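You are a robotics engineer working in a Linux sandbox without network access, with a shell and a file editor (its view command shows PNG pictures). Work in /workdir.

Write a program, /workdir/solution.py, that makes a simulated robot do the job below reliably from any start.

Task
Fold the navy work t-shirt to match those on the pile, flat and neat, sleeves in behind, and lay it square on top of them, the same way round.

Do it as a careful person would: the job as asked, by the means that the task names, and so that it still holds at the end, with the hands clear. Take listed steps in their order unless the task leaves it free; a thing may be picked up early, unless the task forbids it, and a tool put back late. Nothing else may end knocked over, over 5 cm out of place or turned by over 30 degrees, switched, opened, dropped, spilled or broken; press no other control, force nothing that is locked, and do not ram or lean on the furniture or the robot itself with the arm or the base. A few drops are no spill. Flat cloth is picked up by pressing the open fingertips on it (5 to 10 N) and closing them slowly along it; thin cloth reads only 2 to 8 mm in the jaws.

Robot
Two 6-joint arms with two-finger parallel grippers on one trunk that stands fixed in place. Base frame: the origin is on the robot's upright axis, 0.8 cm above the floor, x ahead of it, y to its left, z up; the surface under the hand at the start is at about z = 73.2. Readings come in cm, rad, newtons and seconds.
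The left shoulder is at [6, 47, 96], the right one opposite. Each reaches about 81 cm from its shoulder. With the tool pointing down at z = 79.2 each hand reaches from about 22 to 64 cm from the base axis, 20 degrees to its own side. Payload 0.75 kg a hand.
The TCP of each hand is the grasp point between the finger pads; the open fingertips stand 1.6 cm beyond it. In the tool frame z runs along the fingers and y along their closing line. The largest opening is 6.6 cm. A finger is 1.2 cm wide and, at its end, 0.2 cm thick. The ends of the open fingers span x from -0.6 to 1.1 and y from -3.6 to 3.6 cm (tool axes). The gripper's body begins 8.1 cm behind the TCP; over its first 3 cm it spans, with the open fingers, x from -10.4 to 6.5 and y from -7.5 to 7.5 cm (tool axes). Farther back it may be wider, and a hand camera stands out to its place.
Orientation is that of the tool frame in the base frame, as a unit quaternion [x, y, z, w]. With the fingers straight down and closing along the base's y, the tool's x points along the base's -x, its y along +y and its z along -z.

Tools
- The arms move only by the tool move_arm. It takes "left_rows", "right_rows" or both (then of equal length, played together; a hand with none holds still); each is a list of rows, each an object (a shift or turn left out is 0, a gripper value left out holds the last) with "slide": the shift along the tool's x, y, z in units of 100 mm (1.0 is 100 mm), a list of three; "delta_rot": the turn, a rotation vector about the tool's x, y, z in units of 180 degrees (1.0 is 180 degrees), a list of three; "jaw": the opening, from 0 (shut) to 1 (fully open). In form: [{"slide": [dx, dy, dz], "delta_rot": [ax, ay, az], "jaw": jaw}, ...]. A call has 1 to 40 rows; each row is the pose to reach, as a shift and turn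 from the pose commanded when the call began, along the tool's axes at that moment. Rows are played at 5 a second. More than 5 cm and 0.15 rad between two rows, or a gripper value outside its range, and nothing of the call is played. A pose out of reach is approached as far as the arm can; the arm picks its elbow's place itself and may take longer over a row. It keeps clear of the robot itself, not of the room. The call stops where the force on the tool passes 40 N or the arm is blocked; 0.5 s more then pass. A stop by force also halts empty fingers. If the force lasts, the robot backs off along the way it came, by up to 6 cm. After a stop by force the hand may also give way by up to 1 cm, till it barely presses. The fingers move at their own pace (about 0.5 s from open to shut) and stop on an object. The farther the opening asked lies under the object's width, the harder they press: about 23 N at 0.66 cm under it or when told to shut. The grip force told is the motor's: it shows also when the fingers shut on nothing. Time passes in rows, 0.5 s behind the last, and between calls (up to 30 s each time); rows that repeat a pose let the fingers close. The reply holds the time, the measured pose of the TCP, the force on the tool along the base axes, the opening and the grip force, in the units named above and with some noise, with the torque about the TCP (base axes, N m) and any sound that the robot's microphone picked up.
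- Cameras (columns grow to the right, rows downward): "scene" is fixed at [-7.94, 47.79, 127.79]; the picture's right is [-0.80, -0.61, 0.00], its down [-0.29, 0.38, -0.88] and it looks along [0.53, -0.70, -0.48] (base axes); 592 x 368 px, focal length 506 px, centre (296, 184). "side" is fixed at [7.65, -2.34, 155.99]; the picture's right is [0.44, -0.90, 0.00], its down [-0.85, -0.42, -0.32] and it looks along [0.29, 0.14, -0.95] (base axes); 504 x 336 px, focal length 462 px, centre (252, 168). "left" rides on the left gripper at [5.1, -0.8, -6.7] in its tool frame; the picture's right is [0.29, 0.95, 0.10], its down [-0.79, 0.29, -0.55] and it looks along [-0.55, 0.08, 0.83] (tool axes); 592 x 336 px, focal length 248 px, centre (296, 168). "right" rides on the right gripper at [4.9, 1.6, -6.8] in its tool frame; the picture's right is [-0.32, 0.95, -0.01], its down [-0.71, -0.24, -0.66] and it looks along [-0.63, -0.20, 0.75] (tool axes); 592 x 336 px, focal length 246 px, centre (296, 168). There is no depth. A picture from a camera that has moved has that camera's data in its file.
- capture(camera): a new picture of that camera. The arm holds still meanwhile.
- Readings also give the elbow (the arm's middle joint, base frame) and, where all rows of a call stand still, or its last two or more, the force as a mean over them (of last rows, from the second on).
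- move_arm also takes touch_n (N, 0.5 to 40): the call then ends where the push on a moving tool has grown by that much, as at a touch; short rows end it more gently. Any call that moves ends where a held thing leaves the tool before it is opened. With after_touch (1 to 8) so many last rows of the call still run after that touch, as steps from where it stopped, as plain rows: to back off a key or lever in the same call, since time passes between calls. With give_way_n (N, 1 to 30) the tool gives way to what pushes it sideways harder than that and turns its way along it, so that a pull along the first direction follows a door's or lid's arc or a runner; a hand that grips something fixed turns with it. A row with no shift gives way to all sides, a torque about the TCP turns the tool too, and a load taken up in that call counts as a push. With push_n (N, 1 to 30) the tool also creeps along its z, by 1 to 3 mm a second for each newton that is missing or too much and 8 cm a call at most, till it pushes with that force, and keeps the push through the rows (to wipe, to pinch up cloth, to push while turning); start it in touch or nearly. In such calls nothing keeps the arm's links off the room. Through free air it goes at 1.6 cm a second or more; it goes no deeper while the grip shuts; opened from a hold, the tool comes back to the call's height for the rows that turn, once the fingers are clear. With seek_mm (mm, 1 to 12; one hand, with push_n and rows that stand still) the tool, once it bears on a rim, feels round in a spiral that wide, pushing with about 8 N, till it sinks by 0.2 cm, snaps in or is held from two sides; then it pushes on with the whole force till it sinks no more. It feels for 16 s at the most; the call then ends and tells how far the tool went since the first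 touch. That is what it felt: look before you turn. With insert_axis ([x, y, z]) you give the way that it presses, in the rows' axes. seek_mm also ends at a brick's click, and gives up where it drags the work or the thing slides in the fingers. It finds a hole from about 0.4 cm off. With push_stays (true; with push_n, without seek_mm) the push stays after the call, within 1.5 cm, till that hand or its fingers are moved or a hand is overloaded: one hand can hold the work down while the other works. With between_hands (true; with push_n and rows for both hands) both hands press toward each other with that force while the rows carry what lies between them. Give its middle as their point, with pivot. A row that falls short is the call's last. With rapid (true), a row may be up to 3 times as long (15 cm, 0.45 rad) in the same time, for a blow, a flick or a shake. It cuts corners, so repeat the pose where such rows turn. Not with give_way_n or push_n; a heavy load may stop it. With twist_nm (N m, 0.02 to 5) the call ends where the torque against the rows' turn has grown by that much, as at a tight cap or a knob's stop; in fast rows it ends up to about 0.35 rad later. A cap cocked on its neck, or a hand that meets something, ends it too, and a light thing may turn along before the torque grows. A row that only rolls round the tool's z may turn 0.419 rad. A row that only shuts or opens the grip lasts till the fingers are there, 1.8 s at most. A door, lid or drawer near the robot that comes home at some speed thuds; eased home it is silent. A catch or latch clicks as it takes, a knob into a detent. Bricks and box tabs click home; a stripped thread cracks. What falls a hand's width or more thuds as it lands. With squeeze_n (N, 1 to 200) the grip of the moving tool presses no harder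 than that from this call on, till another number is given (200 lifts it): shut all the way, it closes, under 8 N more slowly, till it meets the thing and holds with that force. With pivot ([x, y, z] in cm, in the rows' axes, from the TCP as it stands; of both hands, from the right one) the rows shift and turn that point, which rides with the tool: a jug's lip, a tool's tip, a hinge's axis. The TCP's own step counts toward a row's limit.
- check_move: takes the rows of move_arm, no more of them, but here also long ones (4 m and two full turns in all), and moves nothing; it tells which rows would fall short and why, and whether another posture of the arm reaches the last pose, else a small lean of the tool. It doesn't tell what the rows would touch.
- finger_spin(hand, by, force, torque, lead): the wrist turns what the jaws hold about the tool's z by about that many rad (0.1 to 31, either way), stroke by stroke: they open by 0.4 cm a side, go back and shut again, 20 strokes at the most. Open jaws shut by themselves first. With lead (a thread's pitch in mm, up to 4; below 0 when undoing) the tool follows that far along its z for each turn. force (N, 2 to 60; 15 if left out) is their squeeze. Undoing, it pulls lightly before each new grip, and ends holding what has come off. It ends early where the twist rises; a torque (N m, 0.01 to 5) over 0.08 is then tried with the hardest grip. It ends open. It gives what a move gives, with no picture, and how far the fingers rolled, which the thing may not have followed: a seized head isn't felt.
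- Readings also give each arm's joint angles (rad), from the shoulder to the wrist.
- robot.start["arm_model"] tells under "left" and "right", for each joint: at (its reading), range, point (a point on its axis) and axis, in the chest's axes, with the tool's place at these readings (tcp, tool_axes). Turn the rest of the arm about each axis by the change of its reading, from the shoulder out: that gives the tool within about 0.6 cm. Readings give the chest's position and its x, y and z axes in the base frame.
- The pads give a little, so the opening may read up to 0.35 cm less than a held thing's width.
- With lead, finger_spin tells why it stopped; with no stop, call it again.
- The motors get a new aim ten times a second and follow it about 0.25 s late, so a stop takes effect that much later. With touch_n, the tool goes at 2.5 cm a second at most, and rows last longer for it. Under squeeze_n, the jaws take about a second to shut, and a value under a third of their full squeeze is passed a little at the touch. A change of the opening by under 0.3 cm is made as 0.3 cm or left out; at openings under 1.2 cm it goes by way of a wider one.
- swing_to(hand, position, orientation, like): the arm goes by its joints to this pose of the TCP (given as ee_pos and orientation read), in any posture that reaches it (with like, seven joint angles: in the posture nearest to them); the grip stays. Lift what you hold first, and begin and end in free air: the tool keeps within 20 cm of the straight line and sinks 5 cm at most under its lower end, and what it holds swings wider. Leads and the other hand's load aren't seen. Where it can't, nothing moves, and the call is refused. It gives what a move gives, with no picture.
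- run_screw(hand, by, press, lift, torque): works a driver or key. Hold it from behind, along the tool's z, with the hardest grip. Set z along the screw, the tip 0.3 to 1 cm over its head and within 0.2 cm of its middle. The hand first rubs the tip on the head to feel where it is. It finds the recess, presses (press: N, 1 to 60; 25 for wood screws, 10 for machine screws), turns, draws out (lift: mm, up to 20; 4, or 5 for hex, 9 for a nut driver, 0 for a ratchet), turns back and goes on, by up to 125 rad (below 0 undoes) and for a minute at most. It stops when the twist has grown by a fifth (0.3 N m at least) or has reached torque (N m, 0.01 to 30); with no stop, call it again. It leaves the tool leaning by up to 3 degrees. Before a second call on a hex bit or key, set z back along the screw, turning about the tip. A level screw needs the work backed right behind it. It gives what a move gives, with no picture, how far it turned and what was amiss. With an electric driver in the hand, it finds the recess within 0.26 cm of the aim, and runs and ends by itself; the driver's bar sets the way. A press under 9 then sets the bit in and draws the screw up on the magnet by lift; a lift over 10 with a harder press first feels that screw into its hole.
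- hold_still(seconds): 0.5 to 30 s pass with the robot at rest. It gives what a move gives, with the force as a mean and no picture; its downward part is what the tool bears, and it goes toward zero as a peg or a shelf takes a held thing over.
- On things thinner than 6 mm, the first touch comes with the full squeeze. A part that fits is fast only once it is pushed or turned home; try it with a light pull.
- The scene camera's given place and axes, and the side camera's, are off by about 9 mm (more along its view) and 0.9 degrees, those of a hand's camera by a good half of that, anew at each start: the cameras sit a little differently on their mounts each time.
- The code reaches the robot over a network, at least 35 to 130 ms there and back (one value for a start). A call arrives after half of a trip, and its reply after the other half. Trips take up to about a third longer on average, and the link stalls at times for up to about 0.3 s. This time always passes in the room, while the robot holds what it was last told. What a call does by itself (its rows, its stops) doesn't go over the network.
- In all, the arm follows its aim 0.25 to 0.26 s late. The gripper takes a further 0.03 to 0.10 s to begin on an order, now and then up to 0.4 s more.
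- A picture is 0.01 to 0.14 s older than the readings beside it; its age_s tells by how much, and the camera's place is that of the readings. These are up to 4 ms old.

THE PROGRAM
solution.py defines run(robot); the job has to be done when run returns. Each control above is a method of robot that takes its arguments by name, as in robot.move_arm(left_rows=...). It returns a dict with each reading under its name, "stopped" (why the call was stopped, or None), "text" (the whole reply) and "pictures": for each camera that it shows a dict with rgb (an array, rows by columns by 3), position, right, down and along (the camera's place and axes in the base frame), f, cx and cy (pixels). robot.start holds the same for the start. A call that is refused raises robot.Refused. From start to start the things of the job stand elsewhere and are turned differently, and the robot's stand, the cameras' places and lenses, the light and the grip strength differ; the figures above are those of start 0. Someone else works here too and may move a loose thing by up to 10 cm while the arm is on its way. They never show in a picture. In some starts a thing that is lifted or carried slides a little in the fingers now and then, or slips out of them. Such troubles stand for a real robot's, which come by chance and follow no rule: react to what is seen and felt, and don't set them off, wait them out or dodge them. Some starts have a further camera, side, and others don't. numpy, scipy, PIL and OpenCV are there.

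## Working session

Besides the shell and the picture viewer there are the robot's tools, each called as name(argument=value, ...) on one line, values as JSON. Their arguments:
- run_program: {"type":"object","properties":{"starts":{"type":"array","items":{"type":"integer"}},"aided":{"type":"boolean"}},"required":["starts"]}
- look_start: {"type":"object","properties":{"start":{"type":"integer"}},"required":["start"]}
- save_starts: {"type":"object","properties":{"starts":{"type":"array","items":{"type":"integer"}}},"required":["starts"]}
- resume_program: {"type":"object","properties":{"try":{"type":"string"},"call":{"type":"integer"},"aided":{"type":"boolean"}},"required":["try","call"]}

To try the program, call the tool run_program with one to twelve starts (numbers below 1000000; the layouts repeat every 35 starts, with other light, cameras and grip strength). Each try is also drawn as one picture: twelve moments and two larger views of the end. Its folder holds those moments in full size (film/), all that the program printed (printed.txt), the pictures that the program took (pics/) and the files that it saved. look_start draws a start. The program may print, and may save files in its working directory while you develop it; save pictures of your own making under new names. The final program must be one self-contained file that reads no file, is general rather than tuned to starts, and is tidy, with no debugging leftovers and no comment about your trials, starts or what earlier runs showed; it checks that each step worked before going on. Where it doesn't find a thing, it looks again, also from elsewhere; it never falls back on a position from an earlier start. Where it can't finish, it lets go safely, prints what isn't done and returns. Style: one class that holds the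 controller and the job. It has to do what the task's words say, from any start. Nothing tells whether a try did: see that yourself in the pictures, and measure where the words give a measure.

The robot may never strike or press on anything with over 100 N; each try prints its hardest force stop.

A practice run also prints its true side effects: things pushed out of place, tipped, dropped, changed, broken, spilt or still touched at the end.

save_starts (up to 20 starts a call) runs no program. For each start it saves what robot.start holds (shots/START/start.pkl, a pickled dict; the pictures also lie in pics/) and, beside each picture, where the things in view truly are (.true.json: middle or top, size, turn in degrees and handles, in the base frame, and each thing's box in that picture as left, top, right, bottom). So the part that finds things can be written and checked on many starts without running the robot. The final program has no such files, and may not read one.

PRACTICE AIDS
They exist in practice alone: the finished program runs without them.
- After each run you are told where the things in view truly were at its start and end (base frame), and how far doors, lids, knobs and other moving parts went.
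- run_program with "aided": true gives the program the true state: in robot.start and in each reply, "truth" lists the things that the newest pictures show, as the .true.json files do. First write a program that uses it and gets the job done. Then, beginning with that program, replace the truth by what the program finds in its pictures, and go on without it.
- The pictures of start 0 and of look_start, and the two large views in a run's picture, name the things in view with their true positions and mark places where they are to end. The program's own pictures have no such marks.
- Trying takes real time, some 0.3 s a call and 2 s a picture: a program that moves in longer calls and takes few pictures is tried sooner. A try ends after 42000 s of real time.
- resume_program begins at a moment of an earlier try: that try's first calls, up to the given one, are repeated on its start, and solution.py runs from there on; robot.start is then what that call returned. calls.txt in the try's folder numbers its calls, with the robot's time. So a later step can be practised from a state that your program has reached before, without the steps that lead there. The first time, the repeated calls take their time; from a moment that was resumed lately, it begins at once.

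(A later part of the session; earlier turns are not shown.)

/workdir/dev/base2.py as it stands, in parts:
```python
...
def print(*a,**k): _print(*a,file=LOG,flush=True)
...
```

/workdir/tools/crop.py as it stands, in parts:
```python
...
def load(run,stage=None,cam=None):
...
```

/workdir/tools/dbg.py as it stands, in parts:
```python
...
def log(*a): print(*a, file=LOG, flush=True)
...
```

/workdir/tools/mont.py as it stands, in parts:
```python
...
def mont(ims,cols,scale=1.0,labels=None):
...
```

run_program(starts=[5,3,26,9,30,28,21,2,1,7,10,23], aided=true)

```text
start 5: the program ran to its end; ended at 160 s after 98 calls; force stops 0; side effects: work pile was pushed out of place; picture: runs/022_start5/film.png
truly, at the start (base frame, cm): navy work t-shirt middle [47.8, 12.5, 75.1], its own corners (two of the hem, then the upper outer ends) [[32.1, 0.7, 73.6], [36.1, 30.1, 73.8], [59.4, 33.8, 73.8], [46.3, -6.5, 75.8]], the middle of its top edge [61.5, 13.4, 74.2], 31% lying open
truly, at the end (base frame, cm): navy work t-shirt middle [45.0, -22.7, 77.9], its own corners (two of the hem, then the upper outer ends) [[55.3, -7.0, 78.7], [58.2, -34.7, 73.7], [57.8, -32.0, 78.0], [54.8, -11.4, 78.0]], the middle of its top edge [63.1, -23.2, 77.5], 36% lying open; folded work t-shirt middle [48.4, -19.9, 76.3], turned -73.0 degrees

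start 3: the program ran to its end; ended at 153 s after 94 calls; force stops 0; side effects: work pile was pushed out of place; picture: runs/022_start3/film.png
truly, at the start (base frame, cm): navy work t-shirt middle [35.2, 6.4, 75.3], its own corners (two of the hem, then the upper outer ends) [[22.8, -8.9, 73.7], [19.6, 20.6, 74.0], [41.2, 29.9, 74.0], [38.4, -12.5, 76.0]], the middle of its top edge [48.3, 10.5, 74.4], 32% lying open; folded work t-shirt middle [49.1, -37.3, 76.5], turned -84.0 degrees; folded work t-shirt middle [49.8, -37.9, 74.5], turned -86.0 degrees
truly, at the end (base frame, cm): navy work t-shirt middle [45.6, -21.3, 78.7], its own corners (two of the hem, then the upper outer ends) [[48.7, -10.6, 79.4], [61.7, -29.6, 77.8], [61.2, -25.3, 77.6], [55.7, -10.7, 78.3]], the middle of its top edge [64.7, -18.0, 77.7], 35% lying open; folded work t-shirt middle [47.8, -19.9, 76.5], turned -71.0 degrees; folded work t-shirt middle [48.3, -20.3, 74.5], turned -74.0 degrees

start 26: the program ran to its end; ended at 149 s after 90 calls; force stops 0; side effects: work pile was pushed out of place; picture: runs/022_start26/film.png
truly, at the start (base frame, cm): navy work t-shirt middle [38.3, 3.0, 75.1], its own corners (two of the hem, then the upper outer ends) [[27.3, -13.3, 73.5], [21.4, 15.8, 73.8], [42.1, 27.0, 73.8], [43.2, -15.4, 75.8]], the middle of its top edge [50.9, 8.4, 74.2], 32% lying open; folded work t-shirt middle [41.8, -41.3, 76.3], turned -89.0 degrees; folded work t-shirt middle [42.4, -42.1, 74.2], turned -92.0 degrees
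truly, at the end (base frame, cm): navy work t-shirt middle [44.5, -20.8, 78.5], its own corners (two of the hem, then the upper outer ends) [[53.3, -5.2, 77.7], [61.5, -28.8, 78.5], [54.7, -23.3, 77.8], [51.5, -11.3, 77.8]], the middle of its top edge [62.1, -17.0, 77.4], 33% lying open; folded work t-shirt middle [47.2, -20.3, 76.3], turned -71.0 degrees

start 9: the program ran to its end; ended at 157 s after 99 calls; force stops 0; side effects: work pile was pushed out of place; picture: runs/022_start9/film.png
truly, at the start (base frame, cm): navy work t-shirt middle [41.7, 12.8, 74.9], its own corners (two of the hem, then the upper outer ends) [[34.5, -5.5, 73.4], [22.4, 21.6, 73.6], [40.2, 37.0, 73.7], [50.4, -4.1, 75.6]], the middle of its top edge [52.8, 20.8, 74.0], 32% lying open; folded work t-shirt middle [52.0, -32.7, 76.1], turned -82.0 degrees; folded work t-shirt middle [52.5, -33.0, 74.1], turned -84.0 degrees
truly, at the end (base frame, cm): navy work t-shirt middle [46.3, -22.3, 77.7], its own corners (two of the hem, then the upper outer ends) [[52.5, -6.9, 77.8], [62.0, -34.5, 73.4], [60.9, -24.3, 77.5], [51.4, -0.2, 73.3]], the middle of its top edge [64.6, -27.4, 77.3], 36% lying open; folded work t-shirt middle [47.0, -20.0, 76.1], turned -71.0 degrees; folded work t-shirt middle [47.5, -20.3, 74.1], turned -74.0 degrees

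start 30: the program ran to its end; ended at 146 s after 92 calls; force stops 0; side effects: work pile was pushed out of place; picture: runs/022_start30/film.png
truly, at the start (base frame, cm): navy work t-shirt middle [46.3, 2.4, 75.4], its own corners (two of the hem, then the upper outer ends) [[33.7, -12.7, 73.8], [30.8, 16.9, 74.1], [52.6, 25.9, 74.1], [49.2, -16.4, 76.1]], the middle of its top edge [59.4, 6.5, 74.5], 32% lying open; folded work t-shirt middle [46.8, -39.6, 76.6], turned -102.0 degrees; folded work t-shirt middle [47.0, -40.8, 74.6], turned -105.0 degrees
truly, at the end (base frame, cm): navy work t-shirt middle [45.9, -21.4, 78.5], its own corners (two of the hem, then the upper outer ends) [[53.2, -9.2, 78.0], [61.1, -34.3, 73.8], [59.6, -24.3, 77.9], [54.8, -13.4, 78.0]], the middle of its top edge [63.8, -15.6, 77.8], 34% lying open; folded work t-shirt middle [48.3, -20.4, 76.6], turned -70.0 degrees; folded work t-shirt middle [48.6, -21.9, 74.6], turned -72.0 degrees

start 28: the program ran to its end; ended at 157 s after 105 calls; force stops 0; side effects: work pile was pushed out of place; picture: runs/022_start28/film.png
truly, at the start (base frame, cm): navy work t-shirt middle [46.7, -12.2, 75.8], its own corners (two of the hem, then the upper outer ends) [[33.5, -26.8, 74.2], [31.8, 2.8, 74.5], [53.9, 11.0, 74.5], [48.9, -31.2, 76.5]], the middle of its top edge [59.9, -8.7, 74.9], 31% lying open; folded work t-shirt middle [52.9, -52.0, 77.0], turned -70.0 degrees; folded work t-shirt middle [53.2, -53.1, 74.9], turned -73.0 degrees
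truly, at the end (base frame, cm): navy work t-shirt middle [45.9, -22.4, 78.7], its own corners (two of the hem, then the upper outer ends) [[54.4, -7.5, 78.6], [63.3, -34.5, 74.2], [57.1, -25.6, 79.1], [57.2, -14.1, 80.2]], the middle of its top edge [64.0, -21.5, 78.1], 34% lying open; folded work t-shirt middle [47.7, -20.7, 77.0], turned -72.0 degrees; folded work t-shirt middle [48.0, -21.6, 74.9], turned -74.0 degrees

start 21: the program ran to its end; ended at 38 s after 44 calls; force stops 0; side effects: none; picture: runs/022_start21/film.png
truly, at the start (base frame, cm): navy work t-shirt middle [36.2, -8.9, 74.9], its own corners (two of the hem, then the upper outer ends) [[23.5, -23.9, 73.4], [20.9, 5.7, 73.6], [42.7, 14.5, 73.6], [39.0, -27.8, 75.6]], the middle of its top edge [49.3, -5.0, 74.0], 32% lying open; folded work t-shirt middle [50.0, -52.6, 76.1], turned -96.0 degrees
truly, at the end (base frame, cm): navy work t-shirt middle [36.2, -8.9, 74.9], its own corners (two of the hem, then the upper outer ends) [[23.5, -23.9, 73.4], [20.9, 5.7, 73.6], [42.7, 14.5, 73.6], [39.0, -27.8, 75.6]], the middle of its top edge [49.3, -5.0, 74.0], 32% lying open
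Not done: the corners of the hem are not in sight

start 2: the program ran to its end; ended at 43 s after 47 calls; force stops 0; side effects: work tee is still touched; picture: runs/022_start2/film.png
truly, at the start (base frame, cm): navy work t-shirt middle [32.5, 6.1, 76.3], its own corners (two of the hem, then the upper outer ends) [[17.5, -6.7, 74.8], [19.6, 22.9, 75.0], [42.6, 28.2, 75.0], [32.2, -13.0, 77.0]], the middle of its top edge [46.0, 7.9, 75.4], 32% lying open; folded work t-shirt middle [44.6, -46.4, 77.5], turned -89.0 degrees; folded work t-shirt middle [45.2, -47.4, 75.5], turned -91.0 degrees
truly, at the end (base frame, cm): navy work t-shirt middle [32.4, 6.1, 76.3], its own corners (two of the hem, then the upper outer ends) [[17.2, -7.1, 74.8], [19.6, 22.9, 75.0], [42.6, 28.2, 75.0], [32.2, -13.0, 77.0]], the middle of its top edge [46.0, 7.9, 75.4], 32% lying open
Not done: a move ended early (right hand out of reach, approached as far as the arm can)

start 1: the program ran to its end; ended at 171 s after 109 calls; force stops 0; side effects: work pile was pushed out of place; picture: runs/022_start1/film.png
truly, at the start (base frame, cm): navy work t-shirt middle [46.6, 5.2, 75.3], its own corners (two of the hem, then the upper outer ends) [[31.0, -6.8, 73.7], [34.7, 22.6, 74.0], [57.9, 26.7, 74.0], [45.4, -13.8, 76.0]], the middle of its top edge [60.3, 6.3, 74.4], 32% lying open
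truly, at the end (base frame, cm): navy work t-shirt middle [44.7, -22.8, 77.5], its own corners (two of the hem, then the upper outer ends) [[47.7, -1.4, 74.6], [62.7, -32.3, 73.7], [60.2, -29.9, 78.9], [48.8, 1.3, 73.6]], the middle of its top edge [63.7, -26.4, 78.5], 38% lying open; folded work t-shirt middle [47.2, -19.7, 76.5], turned -73.0 degrees

start 7: the program ran to its end; ended at 141 s after 94 calls; force stops 0; side effects: work pile was pushed out of place; picture: runs/022_start7/film.png
truly, at the start (base frame, cm): navy work t-shirt middle [35.0, -2.1, 75.8], its own corners (two of the hem, then the upper outer ends) [[19.8, -14.7, 74.2], [22.4, 14.9, 74.5], [45.5, 19.7, 74.5], [34.4, -21.2, 76.5]], the middle of its top edge [48.6, -0.6, 74.9], 32% lying open; folded work t-shirt middle [44.1, -50.1, 77.0], turned -86.0 degrees; folded work t-shirt middle [44.5, -50.1, 75.0], turned -89.0 degrees
truly, at the end (base frame, cm): navy work t-shirt middle [45.5, -20.6, 78.9], its own corners (two of the hem, then the upper outer ends) [[55.6, -10.8, 78.9], [62.4, -33.2, 74.2], [58.1, -23.8, 78.9], [56.3, -14.0, 79.1]], the middle of its top edge [62.9, -16.4, 78.2], 33% lying open; folded work t-shirt middle [47.8, -19.6, 77.0], turned -71.0 degrees; folded work t-shirt middle [48.0, -21.1, 75.0], turned -74.0 degrees

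start 10: the program ran to its end; ended at 150 s after 96 calls; force stops 0; side effects: work pile was pushed out of place; picture: runs/022_start10/film.png
truly, at the start (base frame, cm): navy work t-shirt middle [48.0, 0.9, 74.8], its own corners (two of the hem, then the upper outer ends) [[30.6, -8.3, 73.3], [39.1, 20.2, 73.5], [62.7, 20.2, 73.6], [43.6, -17.6, 75.5]], the middle of its top edge [61.6, -0.3, 73.9], 31% lying open; folded work t-shirt middle [53.2, -44.4, 76.0], turned -94.0 degrees; folded work t-shirt middle [53.7, -45.6, 74.0], turned -96.0 degrees
truly, at the end (base frame, cm): navy work t-shirt middle [44.8, -22.1, 77.8], its own corners (two of the hem, then the upper outer ends) [[48.9, -0.4, 74.1], [60.4, -34.5, 74.3], [59.0, -27.5, 77.5], [53.4, -10.5, 77.4]], the middle of its top edge [62.9, -18.5, 77.2], 36% lying open; folded work t-shirt middle [47.2, -20.5, 76.0], turned -72.0 degrees

start 23: the program ran to its end; ended at 42 s after 45 calls; force stops 0; side effects: none; picture: runs/022_start23/film.png
truly, at the start (base frame, cm): navy work t-shirt middle [44.5, -7.0, 76.3], its own corners (two of the hem, then the upper outer ends) [[29.7, -19.9, 74.8], [31.4, 9.7, 75.0], [54.3, 15.2, 75.0], [44.5, -26.0, 77.0]], the middle of its top edge [58.1, -5.0, 75.4], 32% lying open; folded work t-shirt middle [46.6, -46.5, 77.5], turned -108.0 degrees; folded work t-shirt middle [46.7, -47.2, 75.5], turned -111.0 degrees
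truly, at the end (base frame, cm): navy work t-shirt middle [44.5, -7.0, 76.3], its own corners (two of the hem, then the upper outer ends) [[29.7, -19.9, 74.8], [31.4, 9.7, 75.0], [54.3, 15.2, 75.0], [44.5, -26.0, 77.0]], the middle of its top edge [58.1, -5.0, 75.4], 32% lying open; folded work t-shirt middle [46.5, -46.5, 77.5], turned -108.0 degrees; folded work t-shirt middle [46.7, -47.2, 75.5], turned -111.0 degrees
Not done: the corners of the hem are not in sight
```

```bash
cd /workdir && for s in 5 3 26 9 30 28 21 2 1 7 10 23; do echo "--- $s"; grep -E "^VAR|PINCH|^strip|TROUBLE|skew" runs/022_start$s/log.txt | sed 's/array//g; s/np.float64//g' | cut -c1-200; done; ls runs/022_start5/*.png; cat tools/mont.py
```

```text
--- 5
VAR {'mid': 13, 'stop': 'return', 'dip': 0, 'twist': 0, 'hin': 3.7, 'inset': 1.3}
PINCH spread 0 {'left': 0.3, 'right': 0.3}
PINCH sides 0 {'left': 0.38, 'right': 0.23}
strip [43.58 -4.55] [([29.81, 12.14]), ([58.39, 11.53])] hem 42.8 angle -1.2 width 28.6 taper 2.6 off -0.2
skew {'left': -12.0, 'right': (24.0)}
PINCH stack 0 {'left': 0.57, 'right': 0.42}
PINCH stack 1 {'right': 0.42}
PINCH stack 2 {'right': 0.42}
--- 3
VAR {'mid': 13, 'stop': 'return', 'dip': 5, 'twist': 80, 'hin': 3.7, 'inset': 1.3}
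PINCH spread 0 {'left': 0.23, 'right': 0.2}
PINCH sides 0 {'left': 0.3, 'right': 0.42}
strip [42.47 -7.19] [([31.64, 10.43]), ([58.82, 10.49])] hem 41.0 angle 0.1 width 27.2 taper 2.3 off -2.8
skew {'left': -12.0, 'right': (9.0)}
PINCH stack 0 {'left': 0.42, 'right': 0.45}
PINCH stack 1 {'left': 0.53, 'right': 0.51}
--- 26
VAR {'mid': 13, 'stop': 'return', 'dip': 0, 'twist': 80, 'hin': 2.0, 'inset': 1.3}
PINCH spread 0 {'left': 0.21, 'right': 0.25}
PINCH sides 0 {'left': 0.38, 'right': 0.29}
strip [42.94 -8.3 ] [([29.09,  5.58]), ([57.57,  8.02])] hem 37.6 angle 4.9 width 28.6 taper 1.7 off -1.7
skew {'left': -12.0, 'right': (0.0)}
PINCH stack 0 {'left': 0.69, 'right': 0.63}
--- 9
VAR {'mid': 13, 'stop': 'return', 'dip': 5, 'twist': 0, 'hin': 2.0, 'inset': 1.3}
PINCH spread 0 {'left': 0.25, 'right': 0.18}
PINCH sides 0 {'left': 0.41, 'right': 0.34}
strip [37.2  -6.22] [([30.67,  9.11]), ([59.34,  7.65])] hem 40.3 angle -2.9 width 28.7 taper 2.0 off -7.1
skew {'left': -12.0, 'right': (6.0)}
PINCH stack 0 {'left': 0.58, 'right': 0.34}
PINCH stack 1 {'right': 0.25}
PINCH stack 2 {'right': 0.31}
--- 30
VAR {'mid': 13, 'stop': 'return', 'dip': 0, 'twist': 80, 'hin': 3.7, 'inset': 2.3}
PINCH spread 0 {'left': 0.24, 'right': 0.17}
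PINCH sides 0 {'left': 0.32, 'right': 0.42}
strip [44.38 -6.66] [([29.45,  9.63]), ([56.81,  8.84])] hem 40.0 angle -1.7 width 27.4 taper 3.7 off 1.7
skew {'left': -12.0, 'right': (6.0)}
PINCH stack 0 {'left': 0.73, 'right': 0.56}
--- 28
VAR {'mid': 13, 'stop': 'return', 'dip': 5, 'twist': 80, 'hin': 3.7, 'inset': 2.3}
PINCH spread 0 {'left': 0.22, 'right': 0.18}
PINCH sides 0 {'left': 0.33, 'right': 0.33}
strip [45.2  -6.52] [([30.89,  8.84]), ([58.41, 10.15])] hem 40.6 angle 2.7 width 27.6 taper -0.1 off -0.2
skew {'left': -12.0, 'right': (0.0)}
PINCH stack 0 {'left': 0.63, 'right': 0.59}
--- 21
VAR {'mid': 13, 'stop': 'return', 'dip': 0, 'twist': 0, 'hin': 2.0, 'inset': 2.3}
TROUBLE the corners of the hem are not in sight
--- 2
VAR {'mid': 13, 'stop': 'return', 'dip': 5, 'twist': 80, 'hin': 2.0, 'inset': 2.3}
TROUBLE a move ended early (right hand out of reach, approached as far as the arm can)
--- 1
VAR {'mid': 13, 'stop': 'return', 'dip': 0, 'twist': 80, 'hin': 3.7, 'inset': 1.3}
PINCH spread 0 {'left': 0.22, 'right': 0.22}
PINCH sides 0 {'left': 0.53, 'right': 0.5}
strip [39.02 -5.57] [([31.  ,  8.28]), ([61.92,  8.75])] hem 39.4 angle 0.9 width 30.9 taper -1.2 off -7.7
skew {'left': -12.0, 'right': (0.0)}
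PINCH stack 0 {'left': 0.42, 'right': 0.62}
PINCH stack 1 {'left': 0.42}
PINCH stack 2 {'left': 0.42}
--- 7
VAR {'mid': 13, 'stop': 'return', 'dip': 5, 'twist': 0, 'hin': 3.7, 'inset': 1.3}
PINCH spread 0 {'left': 0.22, 'right': 0.26}
PINCH sides 0 {'left': 0.41, 'right': 0.37}
strip [46.14 -7.14] [([31.32,  8.71]), ([57.04,  8.87])] hem 40.2 angle 0.4 width 25.7 taper 1.2 off 1.9
skew {'left': -12.0, 'right': (0.0)}
PINCH stack 0 {'left': 0.7, 'right': 0.59}
--- 10
VAR {'mid': 13, 'stop': 'return', 'dip': 0, 'twist': 80, 'hin': 2.0, 'inset': 1.3}
PINCH spread 0 {'left': 0.2, 'right': 0.29}
PINCH sides 0 {'left': 0.35, 'right': 0.23}
strip [43.64 -7.11] [([29.48, 10.68]), ([58.37, 10.12])] hem 41.2 angle -1.1 width 28.9 taper 4.1 off 0.1
skew {'left': -12.0, 'right': (12.0)}
PINCH stack 0 {'left': 0.49, 'right': 0.41}
PINCH stack 1 {'right': 0.49}
--- 23
VAR {'mid': 13, 'stop': 'return', 'dip': 5, 'twist': 80, 'hin': 2.0, 'inset': 1.3}
TROUBLE the corners of the hem are not in sight
runs/022_start5/c01_survey.png
runs/022_start5/c02_survey.png
runs/022_start5/c03_survey.png
runs/022_start5/c04_spread.png
runs/022_start5/c05_fetch.png
runs/022_start5/c06_fetch.png
runs/022_start5/c07_sides.png
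runs/022_start5/c08_strip.png
runs/022_start5/c09_strip.png
runs/022_start5/c10_check.png
runs/022_start5/film.png
import cv2,numpy as np,sys
def mont(ims,cols,scale=1.0,labels=None):
    ims=[cv2.imread(i) if isinstance(i,str) else i for i in ims]
    h=max(i.shape[0] for i in ims);w=max(i.shape[1] for i in ims)
    rows=(len(ims)+cols-1)//cols
    H=int(h*scale);W=int(w*scale)
    out=np.zeros((rows*H,cols*W,3),np.uint8)
    for k,i in enumerate(ims):
        if i.ndim==2: i=cv2.cvtColor(i,cv2.COLOR_GRAY2BGR)
        j=cv2.resize(i,(int(i.shape[1]*scale),int(i.shape[0]*scale)),interpolation=cv2.INTER_AREA if scale<1 else cv2.INTER_CUBIC)
        if labels: cv2.putText(j,str(labels[k]),(3,14),0,0.5,(0,255,255),1)
        out[k//cols*H:k//cols*H+j.shape[0],k%cols*W:k%cols*W+j.shape[1]]=j
    return out
if __name__=='__main__':
    o,cols,sc=sys.argv[1],int(sys.argv[2]),float(sys.argv[3])
    fs=sys.argv[4:]
    cv2.imwrite(o,mont(fs,cols,sc,['/'.join(f.split('/')[-3:]).replace('pics/','')[:-4] for f in fs]))
```

```bash
cd /workdir && cat tools/crop.py; cat > tools/cm.py <<'E'
# cm.py out run pattern x0 x1 y0 y1 scale cols starts...  : montage of crops of the chart pictures
import sys,glob,cv2,numpy as np
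sys.path.insert(0,'/workdir/tools')
from mont import mont
out,run,pat=sys.argv[1:4];x0,x1,y0,y1,sc=map(float,sys.argv[4:9]);cols=int(sys.argv[9])
ims=[];lab=[]
for s in sys.argv[10:]:
  for p in pat.split(','):
    p,_,k=p.partition(':')
    f=sorted(glob.glob(f'/workdir/runs/{run}_start{s}/c*_{p}.png'))
    if not f: continue
    im=cv2.imread(f[int(k or 0)])
    r0=int(440-(x1-6)/.2);r1=int(440-(x0-6)/.2);c0=int(750-(y1+80)/.2);c1=int(750-(y0+80)/.2)
    ims.append(im[max(r0,0):r1,max(c0,0):c1]);lab.append(s+' '+p)
cv2.imwrite(out,mont(ims,cols,sc,lab))
E
python3 tools/cm.py view/a.png 022 check 18 78 -50 10 1.3 3 5 3 26 9 30 28 1 7 10; python3 tools/cm.py view/b.png 022 strip 22 70 -42 52 1.0 3 5 3 26 9 30 28 1 7 10;  python3 tools/cm.py view/c.png 022 sides 12 80 -42 48 1.0 3 5 3 26 9 30 28 1 7 10
```

```text
# crop.py x0 x1 y0 y1 z res cols  RUN:STAGE:CAM[:index] ...   top view of single calibrated views -> view/a.png
import sys,glob,pickle,cv2,numpy as np
sys.path.insert(0,'/workdir/tools')
from scipy.spatial.transform import Rotation
def load(run,stage=None,cam=None):
    out=[];pics={}
    for f in sorted(glob.glob(f'/workdir/runs/{run}/pics/*.png')):
        if not f.split('/')[-1].startswith('000'):pics.setdefault(f[:-4].split('_')[-1],[]).append(f)
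    cnt={}
    for f in sorted(glob.glob(f'/workdir/runs/{run}/v/*.pkl')):
        d=pickle.load(open(f,'rb'));v=d['view'];c=v['cam'];i=cnt.get(c,0);cnt[c]=i+1
        if (stage in(None,v['stage'])) and (cam is None or c in cam):
            v['file']=pics[c][i];v['rgb']=cv2.imread(pics[c][i])[...,::-1].copy();v['me']=d['me'];out.append(v)
    return out
def top(v,x0,x1,y0,y1,z,res):
    me=v['me'];ch=v['levers']@me['errors'];ax=Rotation.from_rotvec(ch[:3]).apply([v['right'],v['down'],v['along']])
    K=np.array([[v['f'],0,v['cx']],[0,v['f'],v['cy']],[0,0,1]])
    P=np.c_[[0,-1/res,0],[-1/res,0,0],np.r_[x1,y1,me['table']+z]-v['position']-ch[3:]]
    im=cv2.warpPerspective(v['rgb'],K@ax@P,(int((y1-y0)*res),int((x1-x0)*res)),flags=cv2.INTER_CUBIC|cv2.WARP_INVERSE_MAP)
    return np.uint8(np.clip(im[...,::-1]*(330/np.percentile(v['rgb'].reshape(-1,3),90,axis=0)[::-1]),0,255)).copy()
def grid(ims,cols,out='/workdir/view/a.png'):
    while len(ims)%cols:ims.append(0*ims[0])
    cv2.imwrite(out,np.vstack([np.hstack(ims[i:i+cols]) for i in range(0,len(ims),cols)]))
if __name__=='__main__':
    a=list(map(float,sys.argv[1:7]));ims=[]
    for s in sys.argv[8:]:
        r,st,c,*i=s.split(':');V=load(r.replace('_','_start'),st,[c])
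        if not V:continue
        im=top(V[int(i[0]) if i else 0],*a);cv2.putText(im,r,(2,12),0,0.45,(0,0,255),1);ims.append(im)
    grid(ims,int(sys.argv[7]))
```

View /workdir/view/a.png

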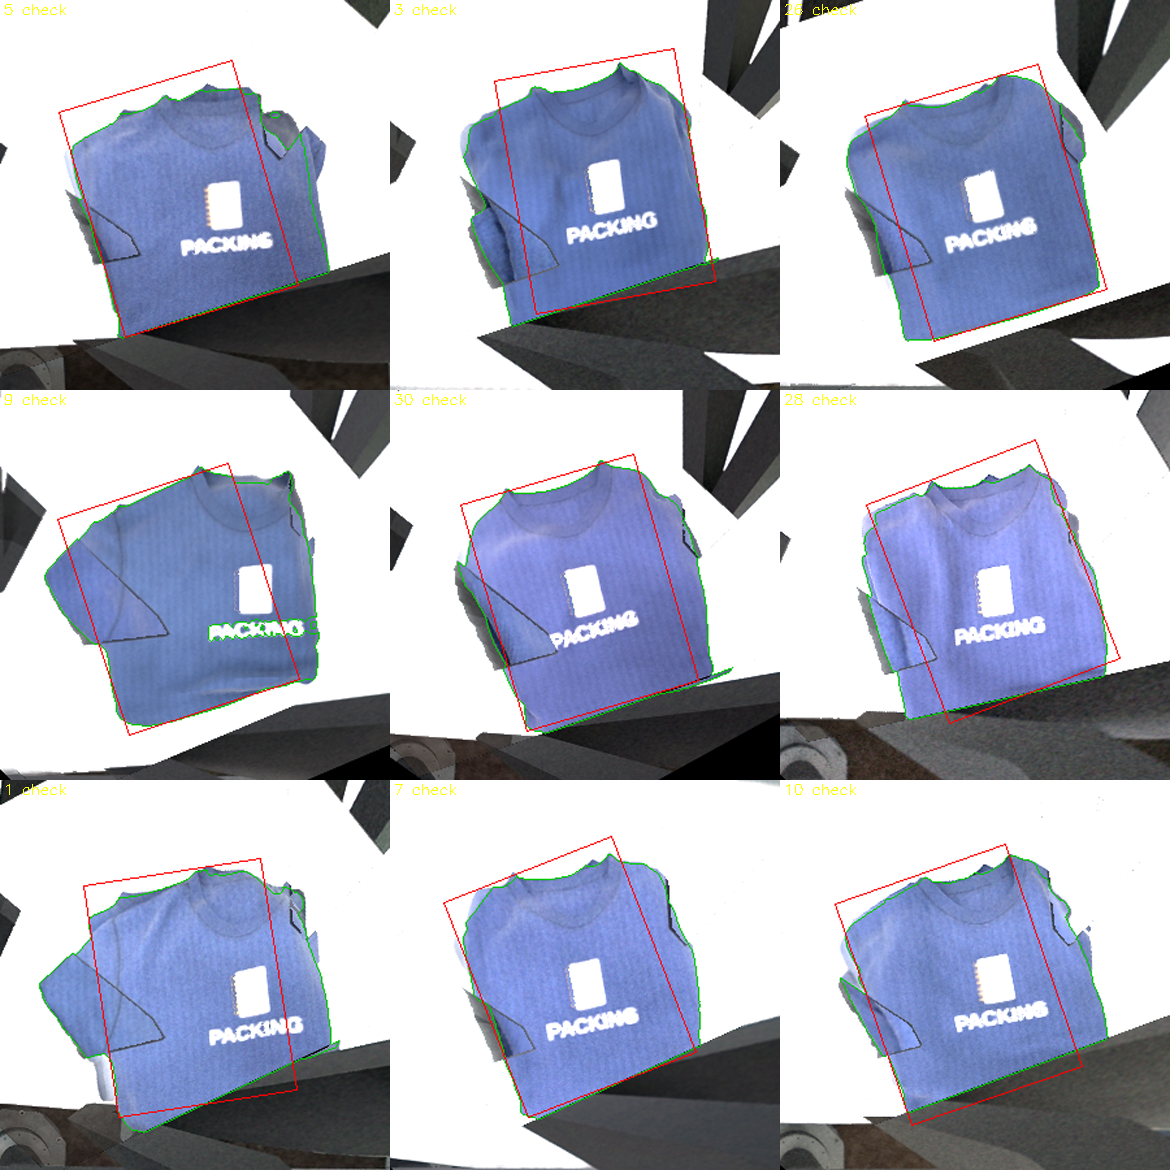

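View /workdir/view/b.png

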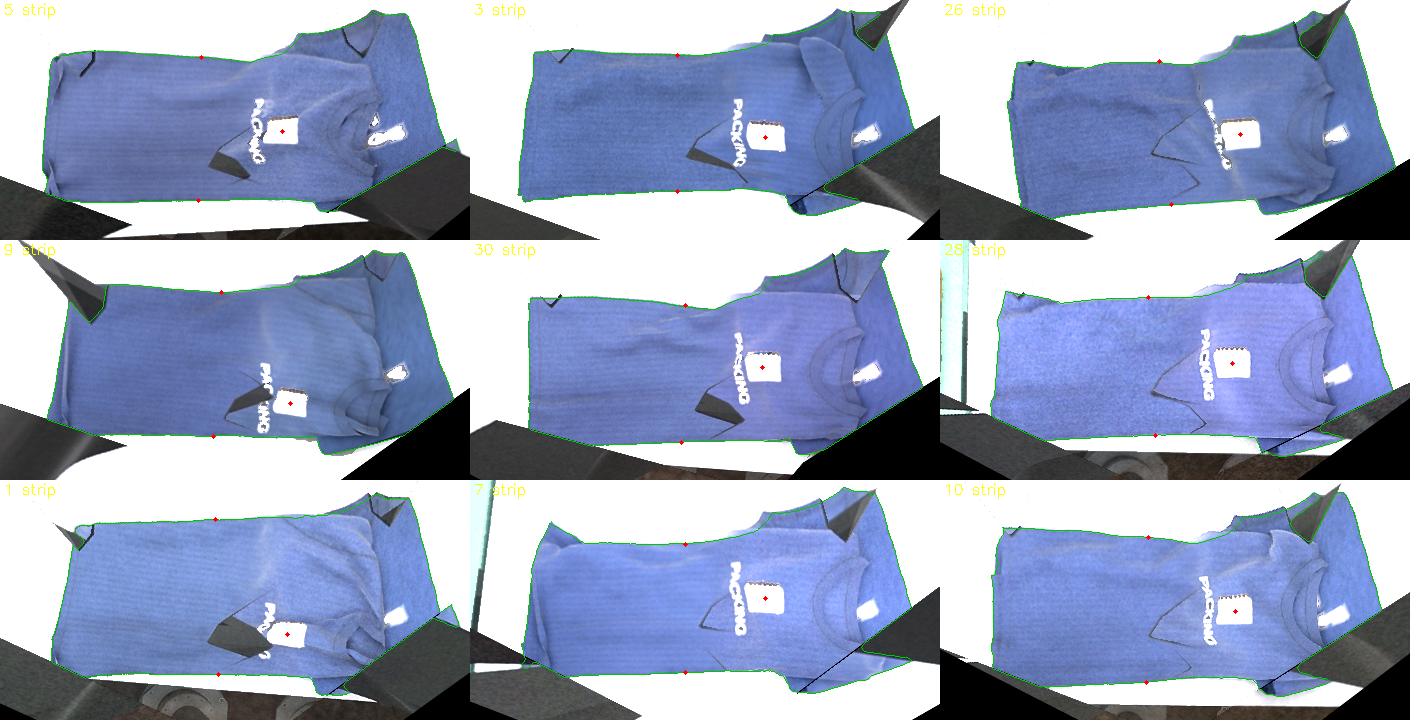

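View /workdir/view/c.png

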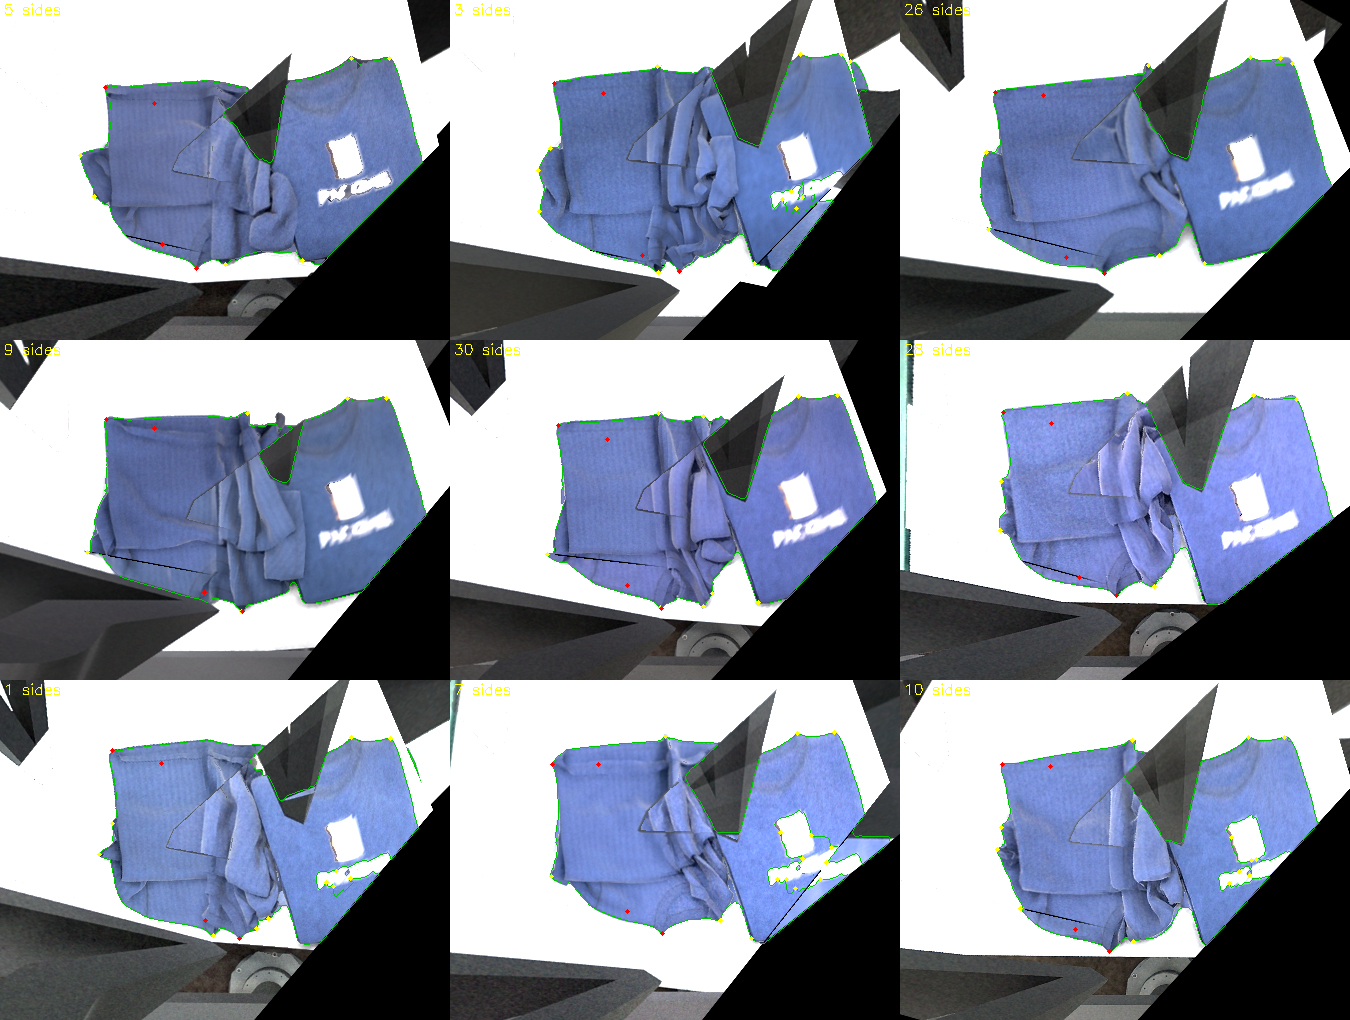

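```bash
cd /workdir && cat > tools/raw.py <<'E'
# raw.py cols scale RUN:STAGE:CAM[:index] ...   raw pictures -> view/a.png
import sys,cv2,numpy as np
sys.path.insert(0,'/workdir/tools')
from crop import load
from mont import mont
ims=[];lab=[]
for s in sys.argv[3:]:
    r,st,c,*i=s.split(':');V=load(r.replace('_','_start'),st,[c])
    for k in ([int(j) for j in i[0].split(',')] if i else range(len(V))):
        if k>=len(V): continue
        im=np.float32(V[k]['rgb'][...,::-1]);im=np.uint8(255*np.clip(im/np.percentile(im,97),0,1)**0.6)
        ims.append(im);lab.append(f'{r} {st} {k}')
cv2.imwrite('/workdir/view/a.png',mont(ims,int(sys.argv[1]),float(sys.argv[2]),lab))
E
python3 tools/raw.py 3 1.0 022_30:stack:side 022_30:check:side 022_26:stack:side 022_26:check:side  022_30:stack:scene 022_7:stack:scene 022_28:stack:scene; grep -A30 "=== stack" runs/022_start30/log.txt | cut -c1-330
```

```text
=== stack t=115.7 real=1134 #78
skew {'left': -12.0, 'right': np.float64(6.0)}
[ 1142 t=119.3 #79] | l [54. 9.4 1.1] e=[-0.5 0.5 -1.1] ln=8 F=[-7 6 1] w=6.61 | r [31.7 8.4 1.3] e=[-0.3 -1.1 -1.1] ln=23 F=[-2 -8 1] w=6.58
[ 1178 t=120.6 #80] | l [54.8 8.8 0.2] e=[-0.1 0.3 -0.1] ln=8 F=[-6 6 9] w=6.58 | r [32.4 10. 0.8] e=[ 0.1 -0.4 0.2] ln=23 F=[-2 -8 9] w=6.58
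[ 1270 t=123.4 #81] | l [54.3 9.1 0.6] e=[-0.6 0.6 -2.7] ln=8 F=[ 8 -7 -2] w=0.73 | r [32.2 9.3 1. ] e=[-0.1 -1.1 -2.5] ln=23 F=[ 3 9 -1] w=0.56
PINCH stack 0 {'left': 0.73, 'right': 0.56}
[ 1451 t=131.3 #82] | l [63.4 -2.9 40.2] e=[-0. -0.3 -1.5] ln=82 F=[ 1 -1 1] w=0.66 | r [ 70.9 -24. 40.2] e=[-0.3 1.3 -1.6] ln=58 F=[-7 0 -2] w=0.53
truth centre=[67.7,-13.5,99.9] corners=[[78.3,-28.7,87.2],[68.4,-1.0,97.7],[58.3,-3.9,87.3],[71.0,-29.3,83.9]] top_z=116.9 own_corners=[[61.0,-5.9,86.7],[73.2,-28.5,83.5],[70.3,-19.0,87.5],[63.3,-8.7,89.6]] lies_open=0.09 neck=[66.6,-13.5,83.0] pile [48.3, -20.4, 76.6] 20.0
[ 1607 t=136.8 #85] | l [ 28.4 -14.2 5.5] e=[ 0.7 0.5 -0.5] ln=18 F=[2 1 3] w=0.66 | r [ 35.4 -37.2 5.7] e=[-0.1 0.4 -0.3] ln=0 F=[4 3 0] w=0.49
[ 1666 t=138.9 #87] | l [ 25. -13.7 12.9] e=[-0.1 0.8 -3.1] ln=20 F=[ 2 -6 -2] w=2.94 | r [ 32.8 -39.6 15.1] e=[-0.8 -0.2 -0.9] ln=0 F=[-1 0 -2] w=2.97
=== check t=138.9 real=1666 #87
[ 1674 t=142.7 #88] | l [37.9 9.8 23.1] e=[-0.1 -0.2 -1.9] ln=0 F=[ 3 -5 0] w=2.94
[ 1676 t=145.7 #89] | r [ 40.3 -24.5 31.1] e=[-0.1 -0.3 -0.9] ln=15 F=[-5 -4 -2] w=6.58 | l [31.3 8.8 31.2] e=[ 0.1 0.3 -0.8] ln=10 F=[-4 8 -4] w=6.61
truth centre=[45.9,-21.4,78.5] corners=[[65.1,-35.0,75.1],[57.8,-2.1,77.0],[27.0,-12.0,79.8],[35.9,-39.4,78.4]] top_z=81.4 own_corners=[[53.2,-9.2,78.0],[61.1,-34.3,73.8],[59.6,-24.3,77.9],[54.8,-13.4,78.0]] lies_open=0.34 neck=[63.8,-15.6,77.8] pile [48.3, -20.4, 76.6] 20.0
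=== return t=145.7 real=1678 #92
```

View /workdir/view/a.png

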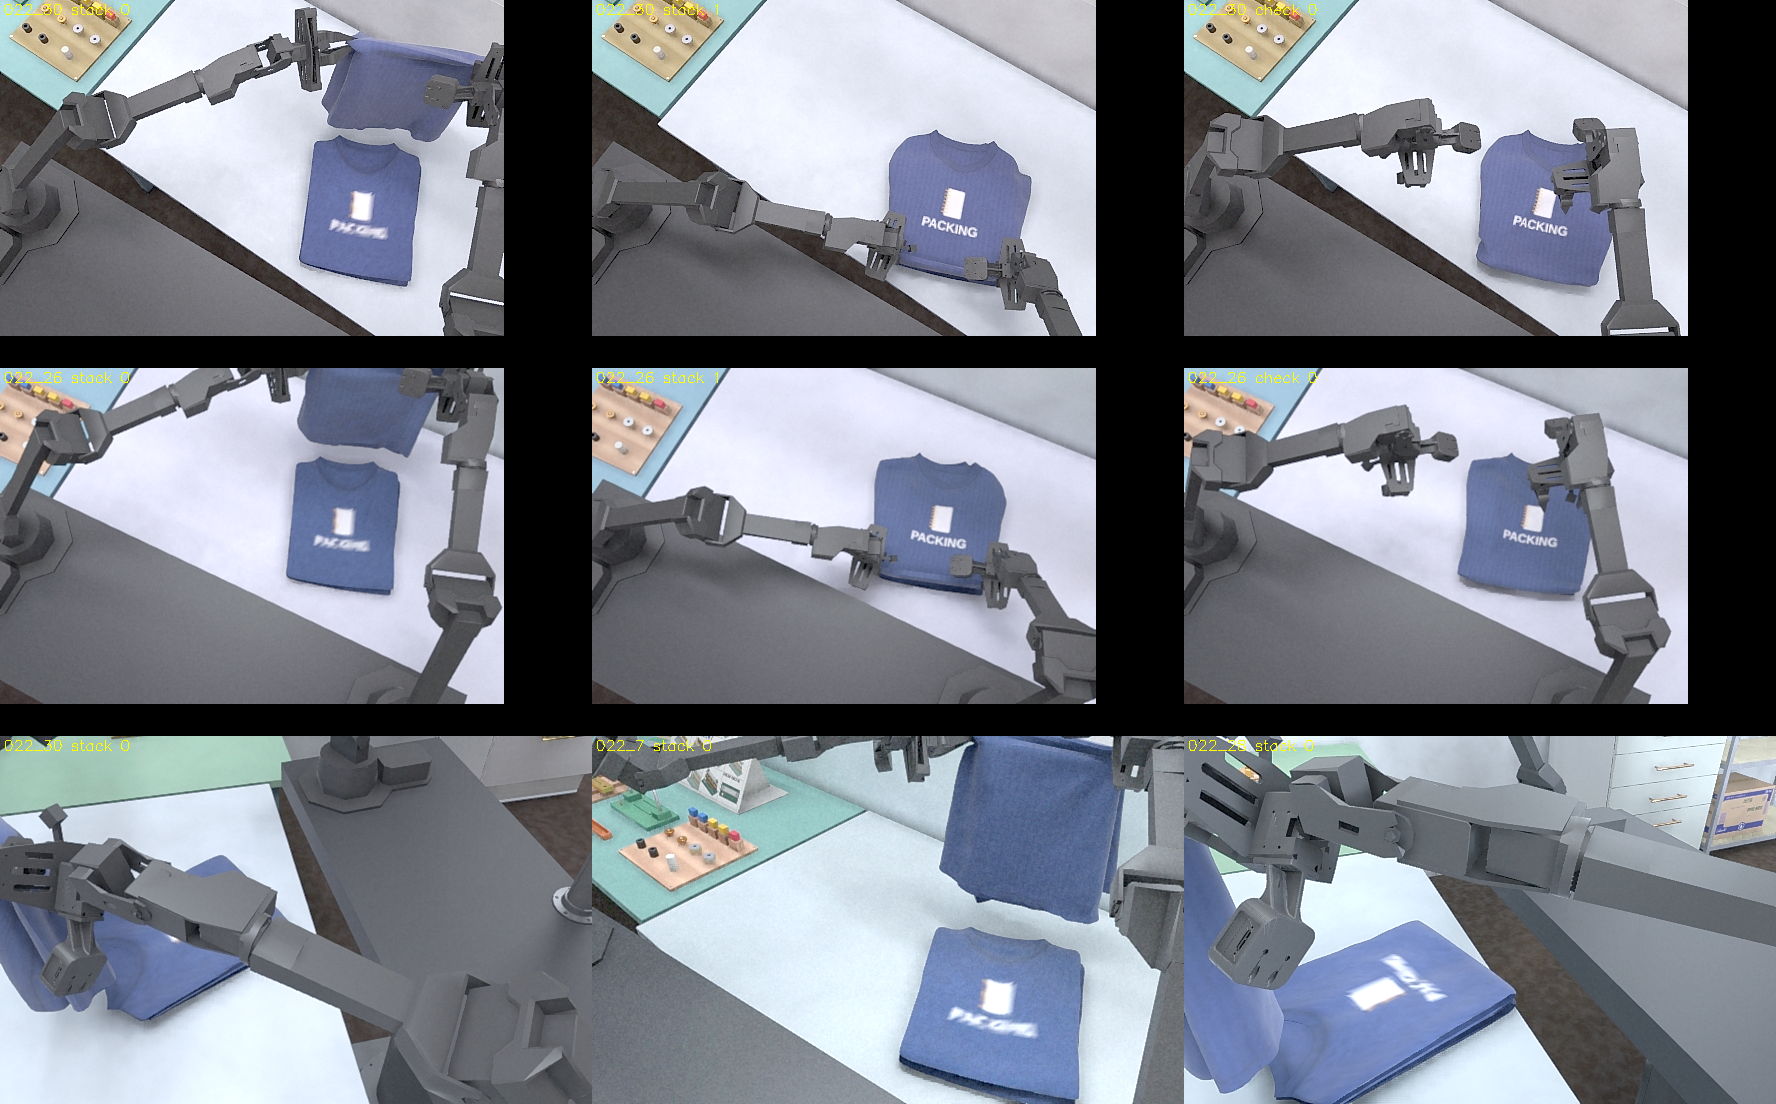

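```bash
cd /workdir && cat > tools/res.py <<'E'
# res.py RUN [stage]: true box of the shirt relative to the pile at the last truth of a stage
import sys,glob,re,ast,numpy as np
np.set_printoptions(precision=1,suppress=True,linewidth=200)
def truths(f):
    st='';out=[]
    for l in open(f):
        if l.startswith('==='): st=l.split()[1]
        if l.startswith('truth') and 'corners=' in l:
            d={k:ast.literal_eval(v) for k,v in re.findall(r'(\w+)=(\S+)',l)}
            m=re.search(r'pile (\[.*\]) (\S+)',l)
            if m: d['pile']=np.array(ast.literal_eval(m[1]));d['yaw']=float(m[2])
            out.append((st,d))
    return out
if __name__=='__main__':
  for f in sorted(glob.glob(f'/workdir/runs/{sys.argv[1]}_start*/log.txt')):
    T=[d for s,d in truths(f) if s==(sys.argv[2] if len(sys.argv)>2 else 'check')]
    if not T: continue
    d=T[-1];a=np.radians(d['yaw']);R=np.array([[np.cos(a),-np.sin(a),0],[np.sin(a),np.cos(a),0],[0,0,1]])
    c=(np.array(d['corners'])-d['pile'])@R;o=(np.array(d['own_corners'])-d['pile'])@R;n=(np.array(d['neck'])-d['pile'])@R
    e=[c[1,:2]-c[0,:2],c[2,:2]-c[1,:2]];e.sort(key=lambda v:-abs(v[0])/np.linalg.norm(v))
    print(f.split('start')[1][:-8].rjust(4),'L %.1f W %.1f turn %.0f'%(np.linalg.norm(e[0]),np.linalg.norm(e[1]),np.degrees(np.arctan(e[0][1]/e[0][0]))),'mid',c.mean(0)[:2],'top %.1f'%(d['top_z']-d['pile'][2]),'neck',n[:2],'hem',o[0],o[1],'slv',o[2,:2],o[3,:2],d['lies_open'])
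E
python3 tools/res.py 022; python3 tools/res.py 020; python3 - <<'E'
import json,glob
f=sorted(glob.glob('/workdir/shots/*/pics/*side.true.json'))[0];print(f);print(open(f).read()[:2500])
E
```

```text
   1 L 28.6 W 44.6 turn 10 mid [-5.4  0.2] top 4.0 neck [ 13.8 -11.2] hem [ 5.8 17.4 -1.9] [ 11.1 -16.6  -2.8] slv [  9.4 -13.6] [ 7.7 19.6] 0.38
  10 L 30.5 W 40.4 turn 4 mid [-4.1 -0.9] top 5.3 neck [15.5 -2.9] hem [ 7.8 18.6 -1.9] [  8.2 -17.4  -1.7] slv [  9.1 -10.3] [9.  7.6] 0.36
  26 L 30.8 W 32.6 turn -1 mid [-2.7  0.8] top 4.6 neck [15.2 -1.7] hem [10.7 12.3  1.4] [ 10.8 -12.7   2.2] slv [ 6.1 -5.3] [7.  7.1] 0.33
  28 L 32.5 W 36.2 turn -5 mid [-3.1 -2.1] top 4.8 neck [15.3 -5.8] hem [10.5 10.5  1.6] [ 10.6 -17.9  -2.8] slv [ 7.4 -7.6] [11.1  3.3] 0.34
   3 L 32.7 W 36.2 turn -3 mid [-3.2 -1.2] top 5.4 neck [16.6 -3.7] hem [3.9 8.5 2.9] [ 10.  -13.7   1.3] slv [10.9 -9.5] [10.5  6.1] 0.35
  30 L 32.4 W 33.7 turn -2 mid [-2.3 -1. ] top 4.8 neck [16.2 -0.8] hem [8.4 8.8 1.4] [  7.3 -17.4  -2.8] slv [ 9.3 -7.5] [8.5 4.4] 0.34
   5 L 30.6 W 40.6 turn -1 mid [-5.7 -1. ] top 4.4 neck [13.1 -7.5] hem [10.4 10.3  2.4] [  5.  -17.   -2.6] slv [  5.5 -14.3] [8.6 6.3] 0.36
   7 L 31.1 W 36.3 turn 3 mid [-3.8 -0.8] top 4.7 neck [15.3 -1.9] hem [10.2  5.8  1.9] [  9.4 -17.6  -2.8] slv [ 8.4 -7.3] [9.9 2.5] 0.33
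   9 L 27.9 W 39.8 turn 6 mid [-2.6  0.7] top 5.0 neck [ 14.2 -12.7] hem [ 9.5 10.6  1.7] [  9.5 -18.6  -2.7] slv [11.7 -8.6] [10.6 17.3] 0.36
   2 L 32.2 W 39.4 turn 3 mid [-3.1 -1.8] top 5.9 neck [18.6 -2.3] hem [12.7 14.5 -1.3] [  9.3 -14.5   0.2] slv [ 12.  -15.2] [13.2 13.4] 0.36
/workdir/shots/0/pics/000_side.true.json
{"time_s": 0.0, "things": [{"name": "navy work t-shirt", "centre": [36.8, 7.3, 74.9], "corners": [[48.5, -5.1, 74.4], [42.6, 32.6, 73.3], [22.0, 22.5, 73.6], [32.1, -13.6, 74.0]], "top_z": 79.9, "own_corners": [[23.5, -7.2, 73.3], [22.0, 22.5, 73.6], [44.1, 30.5, 73.6], [38.9, -11.6, 75.6]], "lies_open": 0.32, "neck": [50.0, 10.8, 74.0], "box": [159, 69, 380, 255]}]}
```

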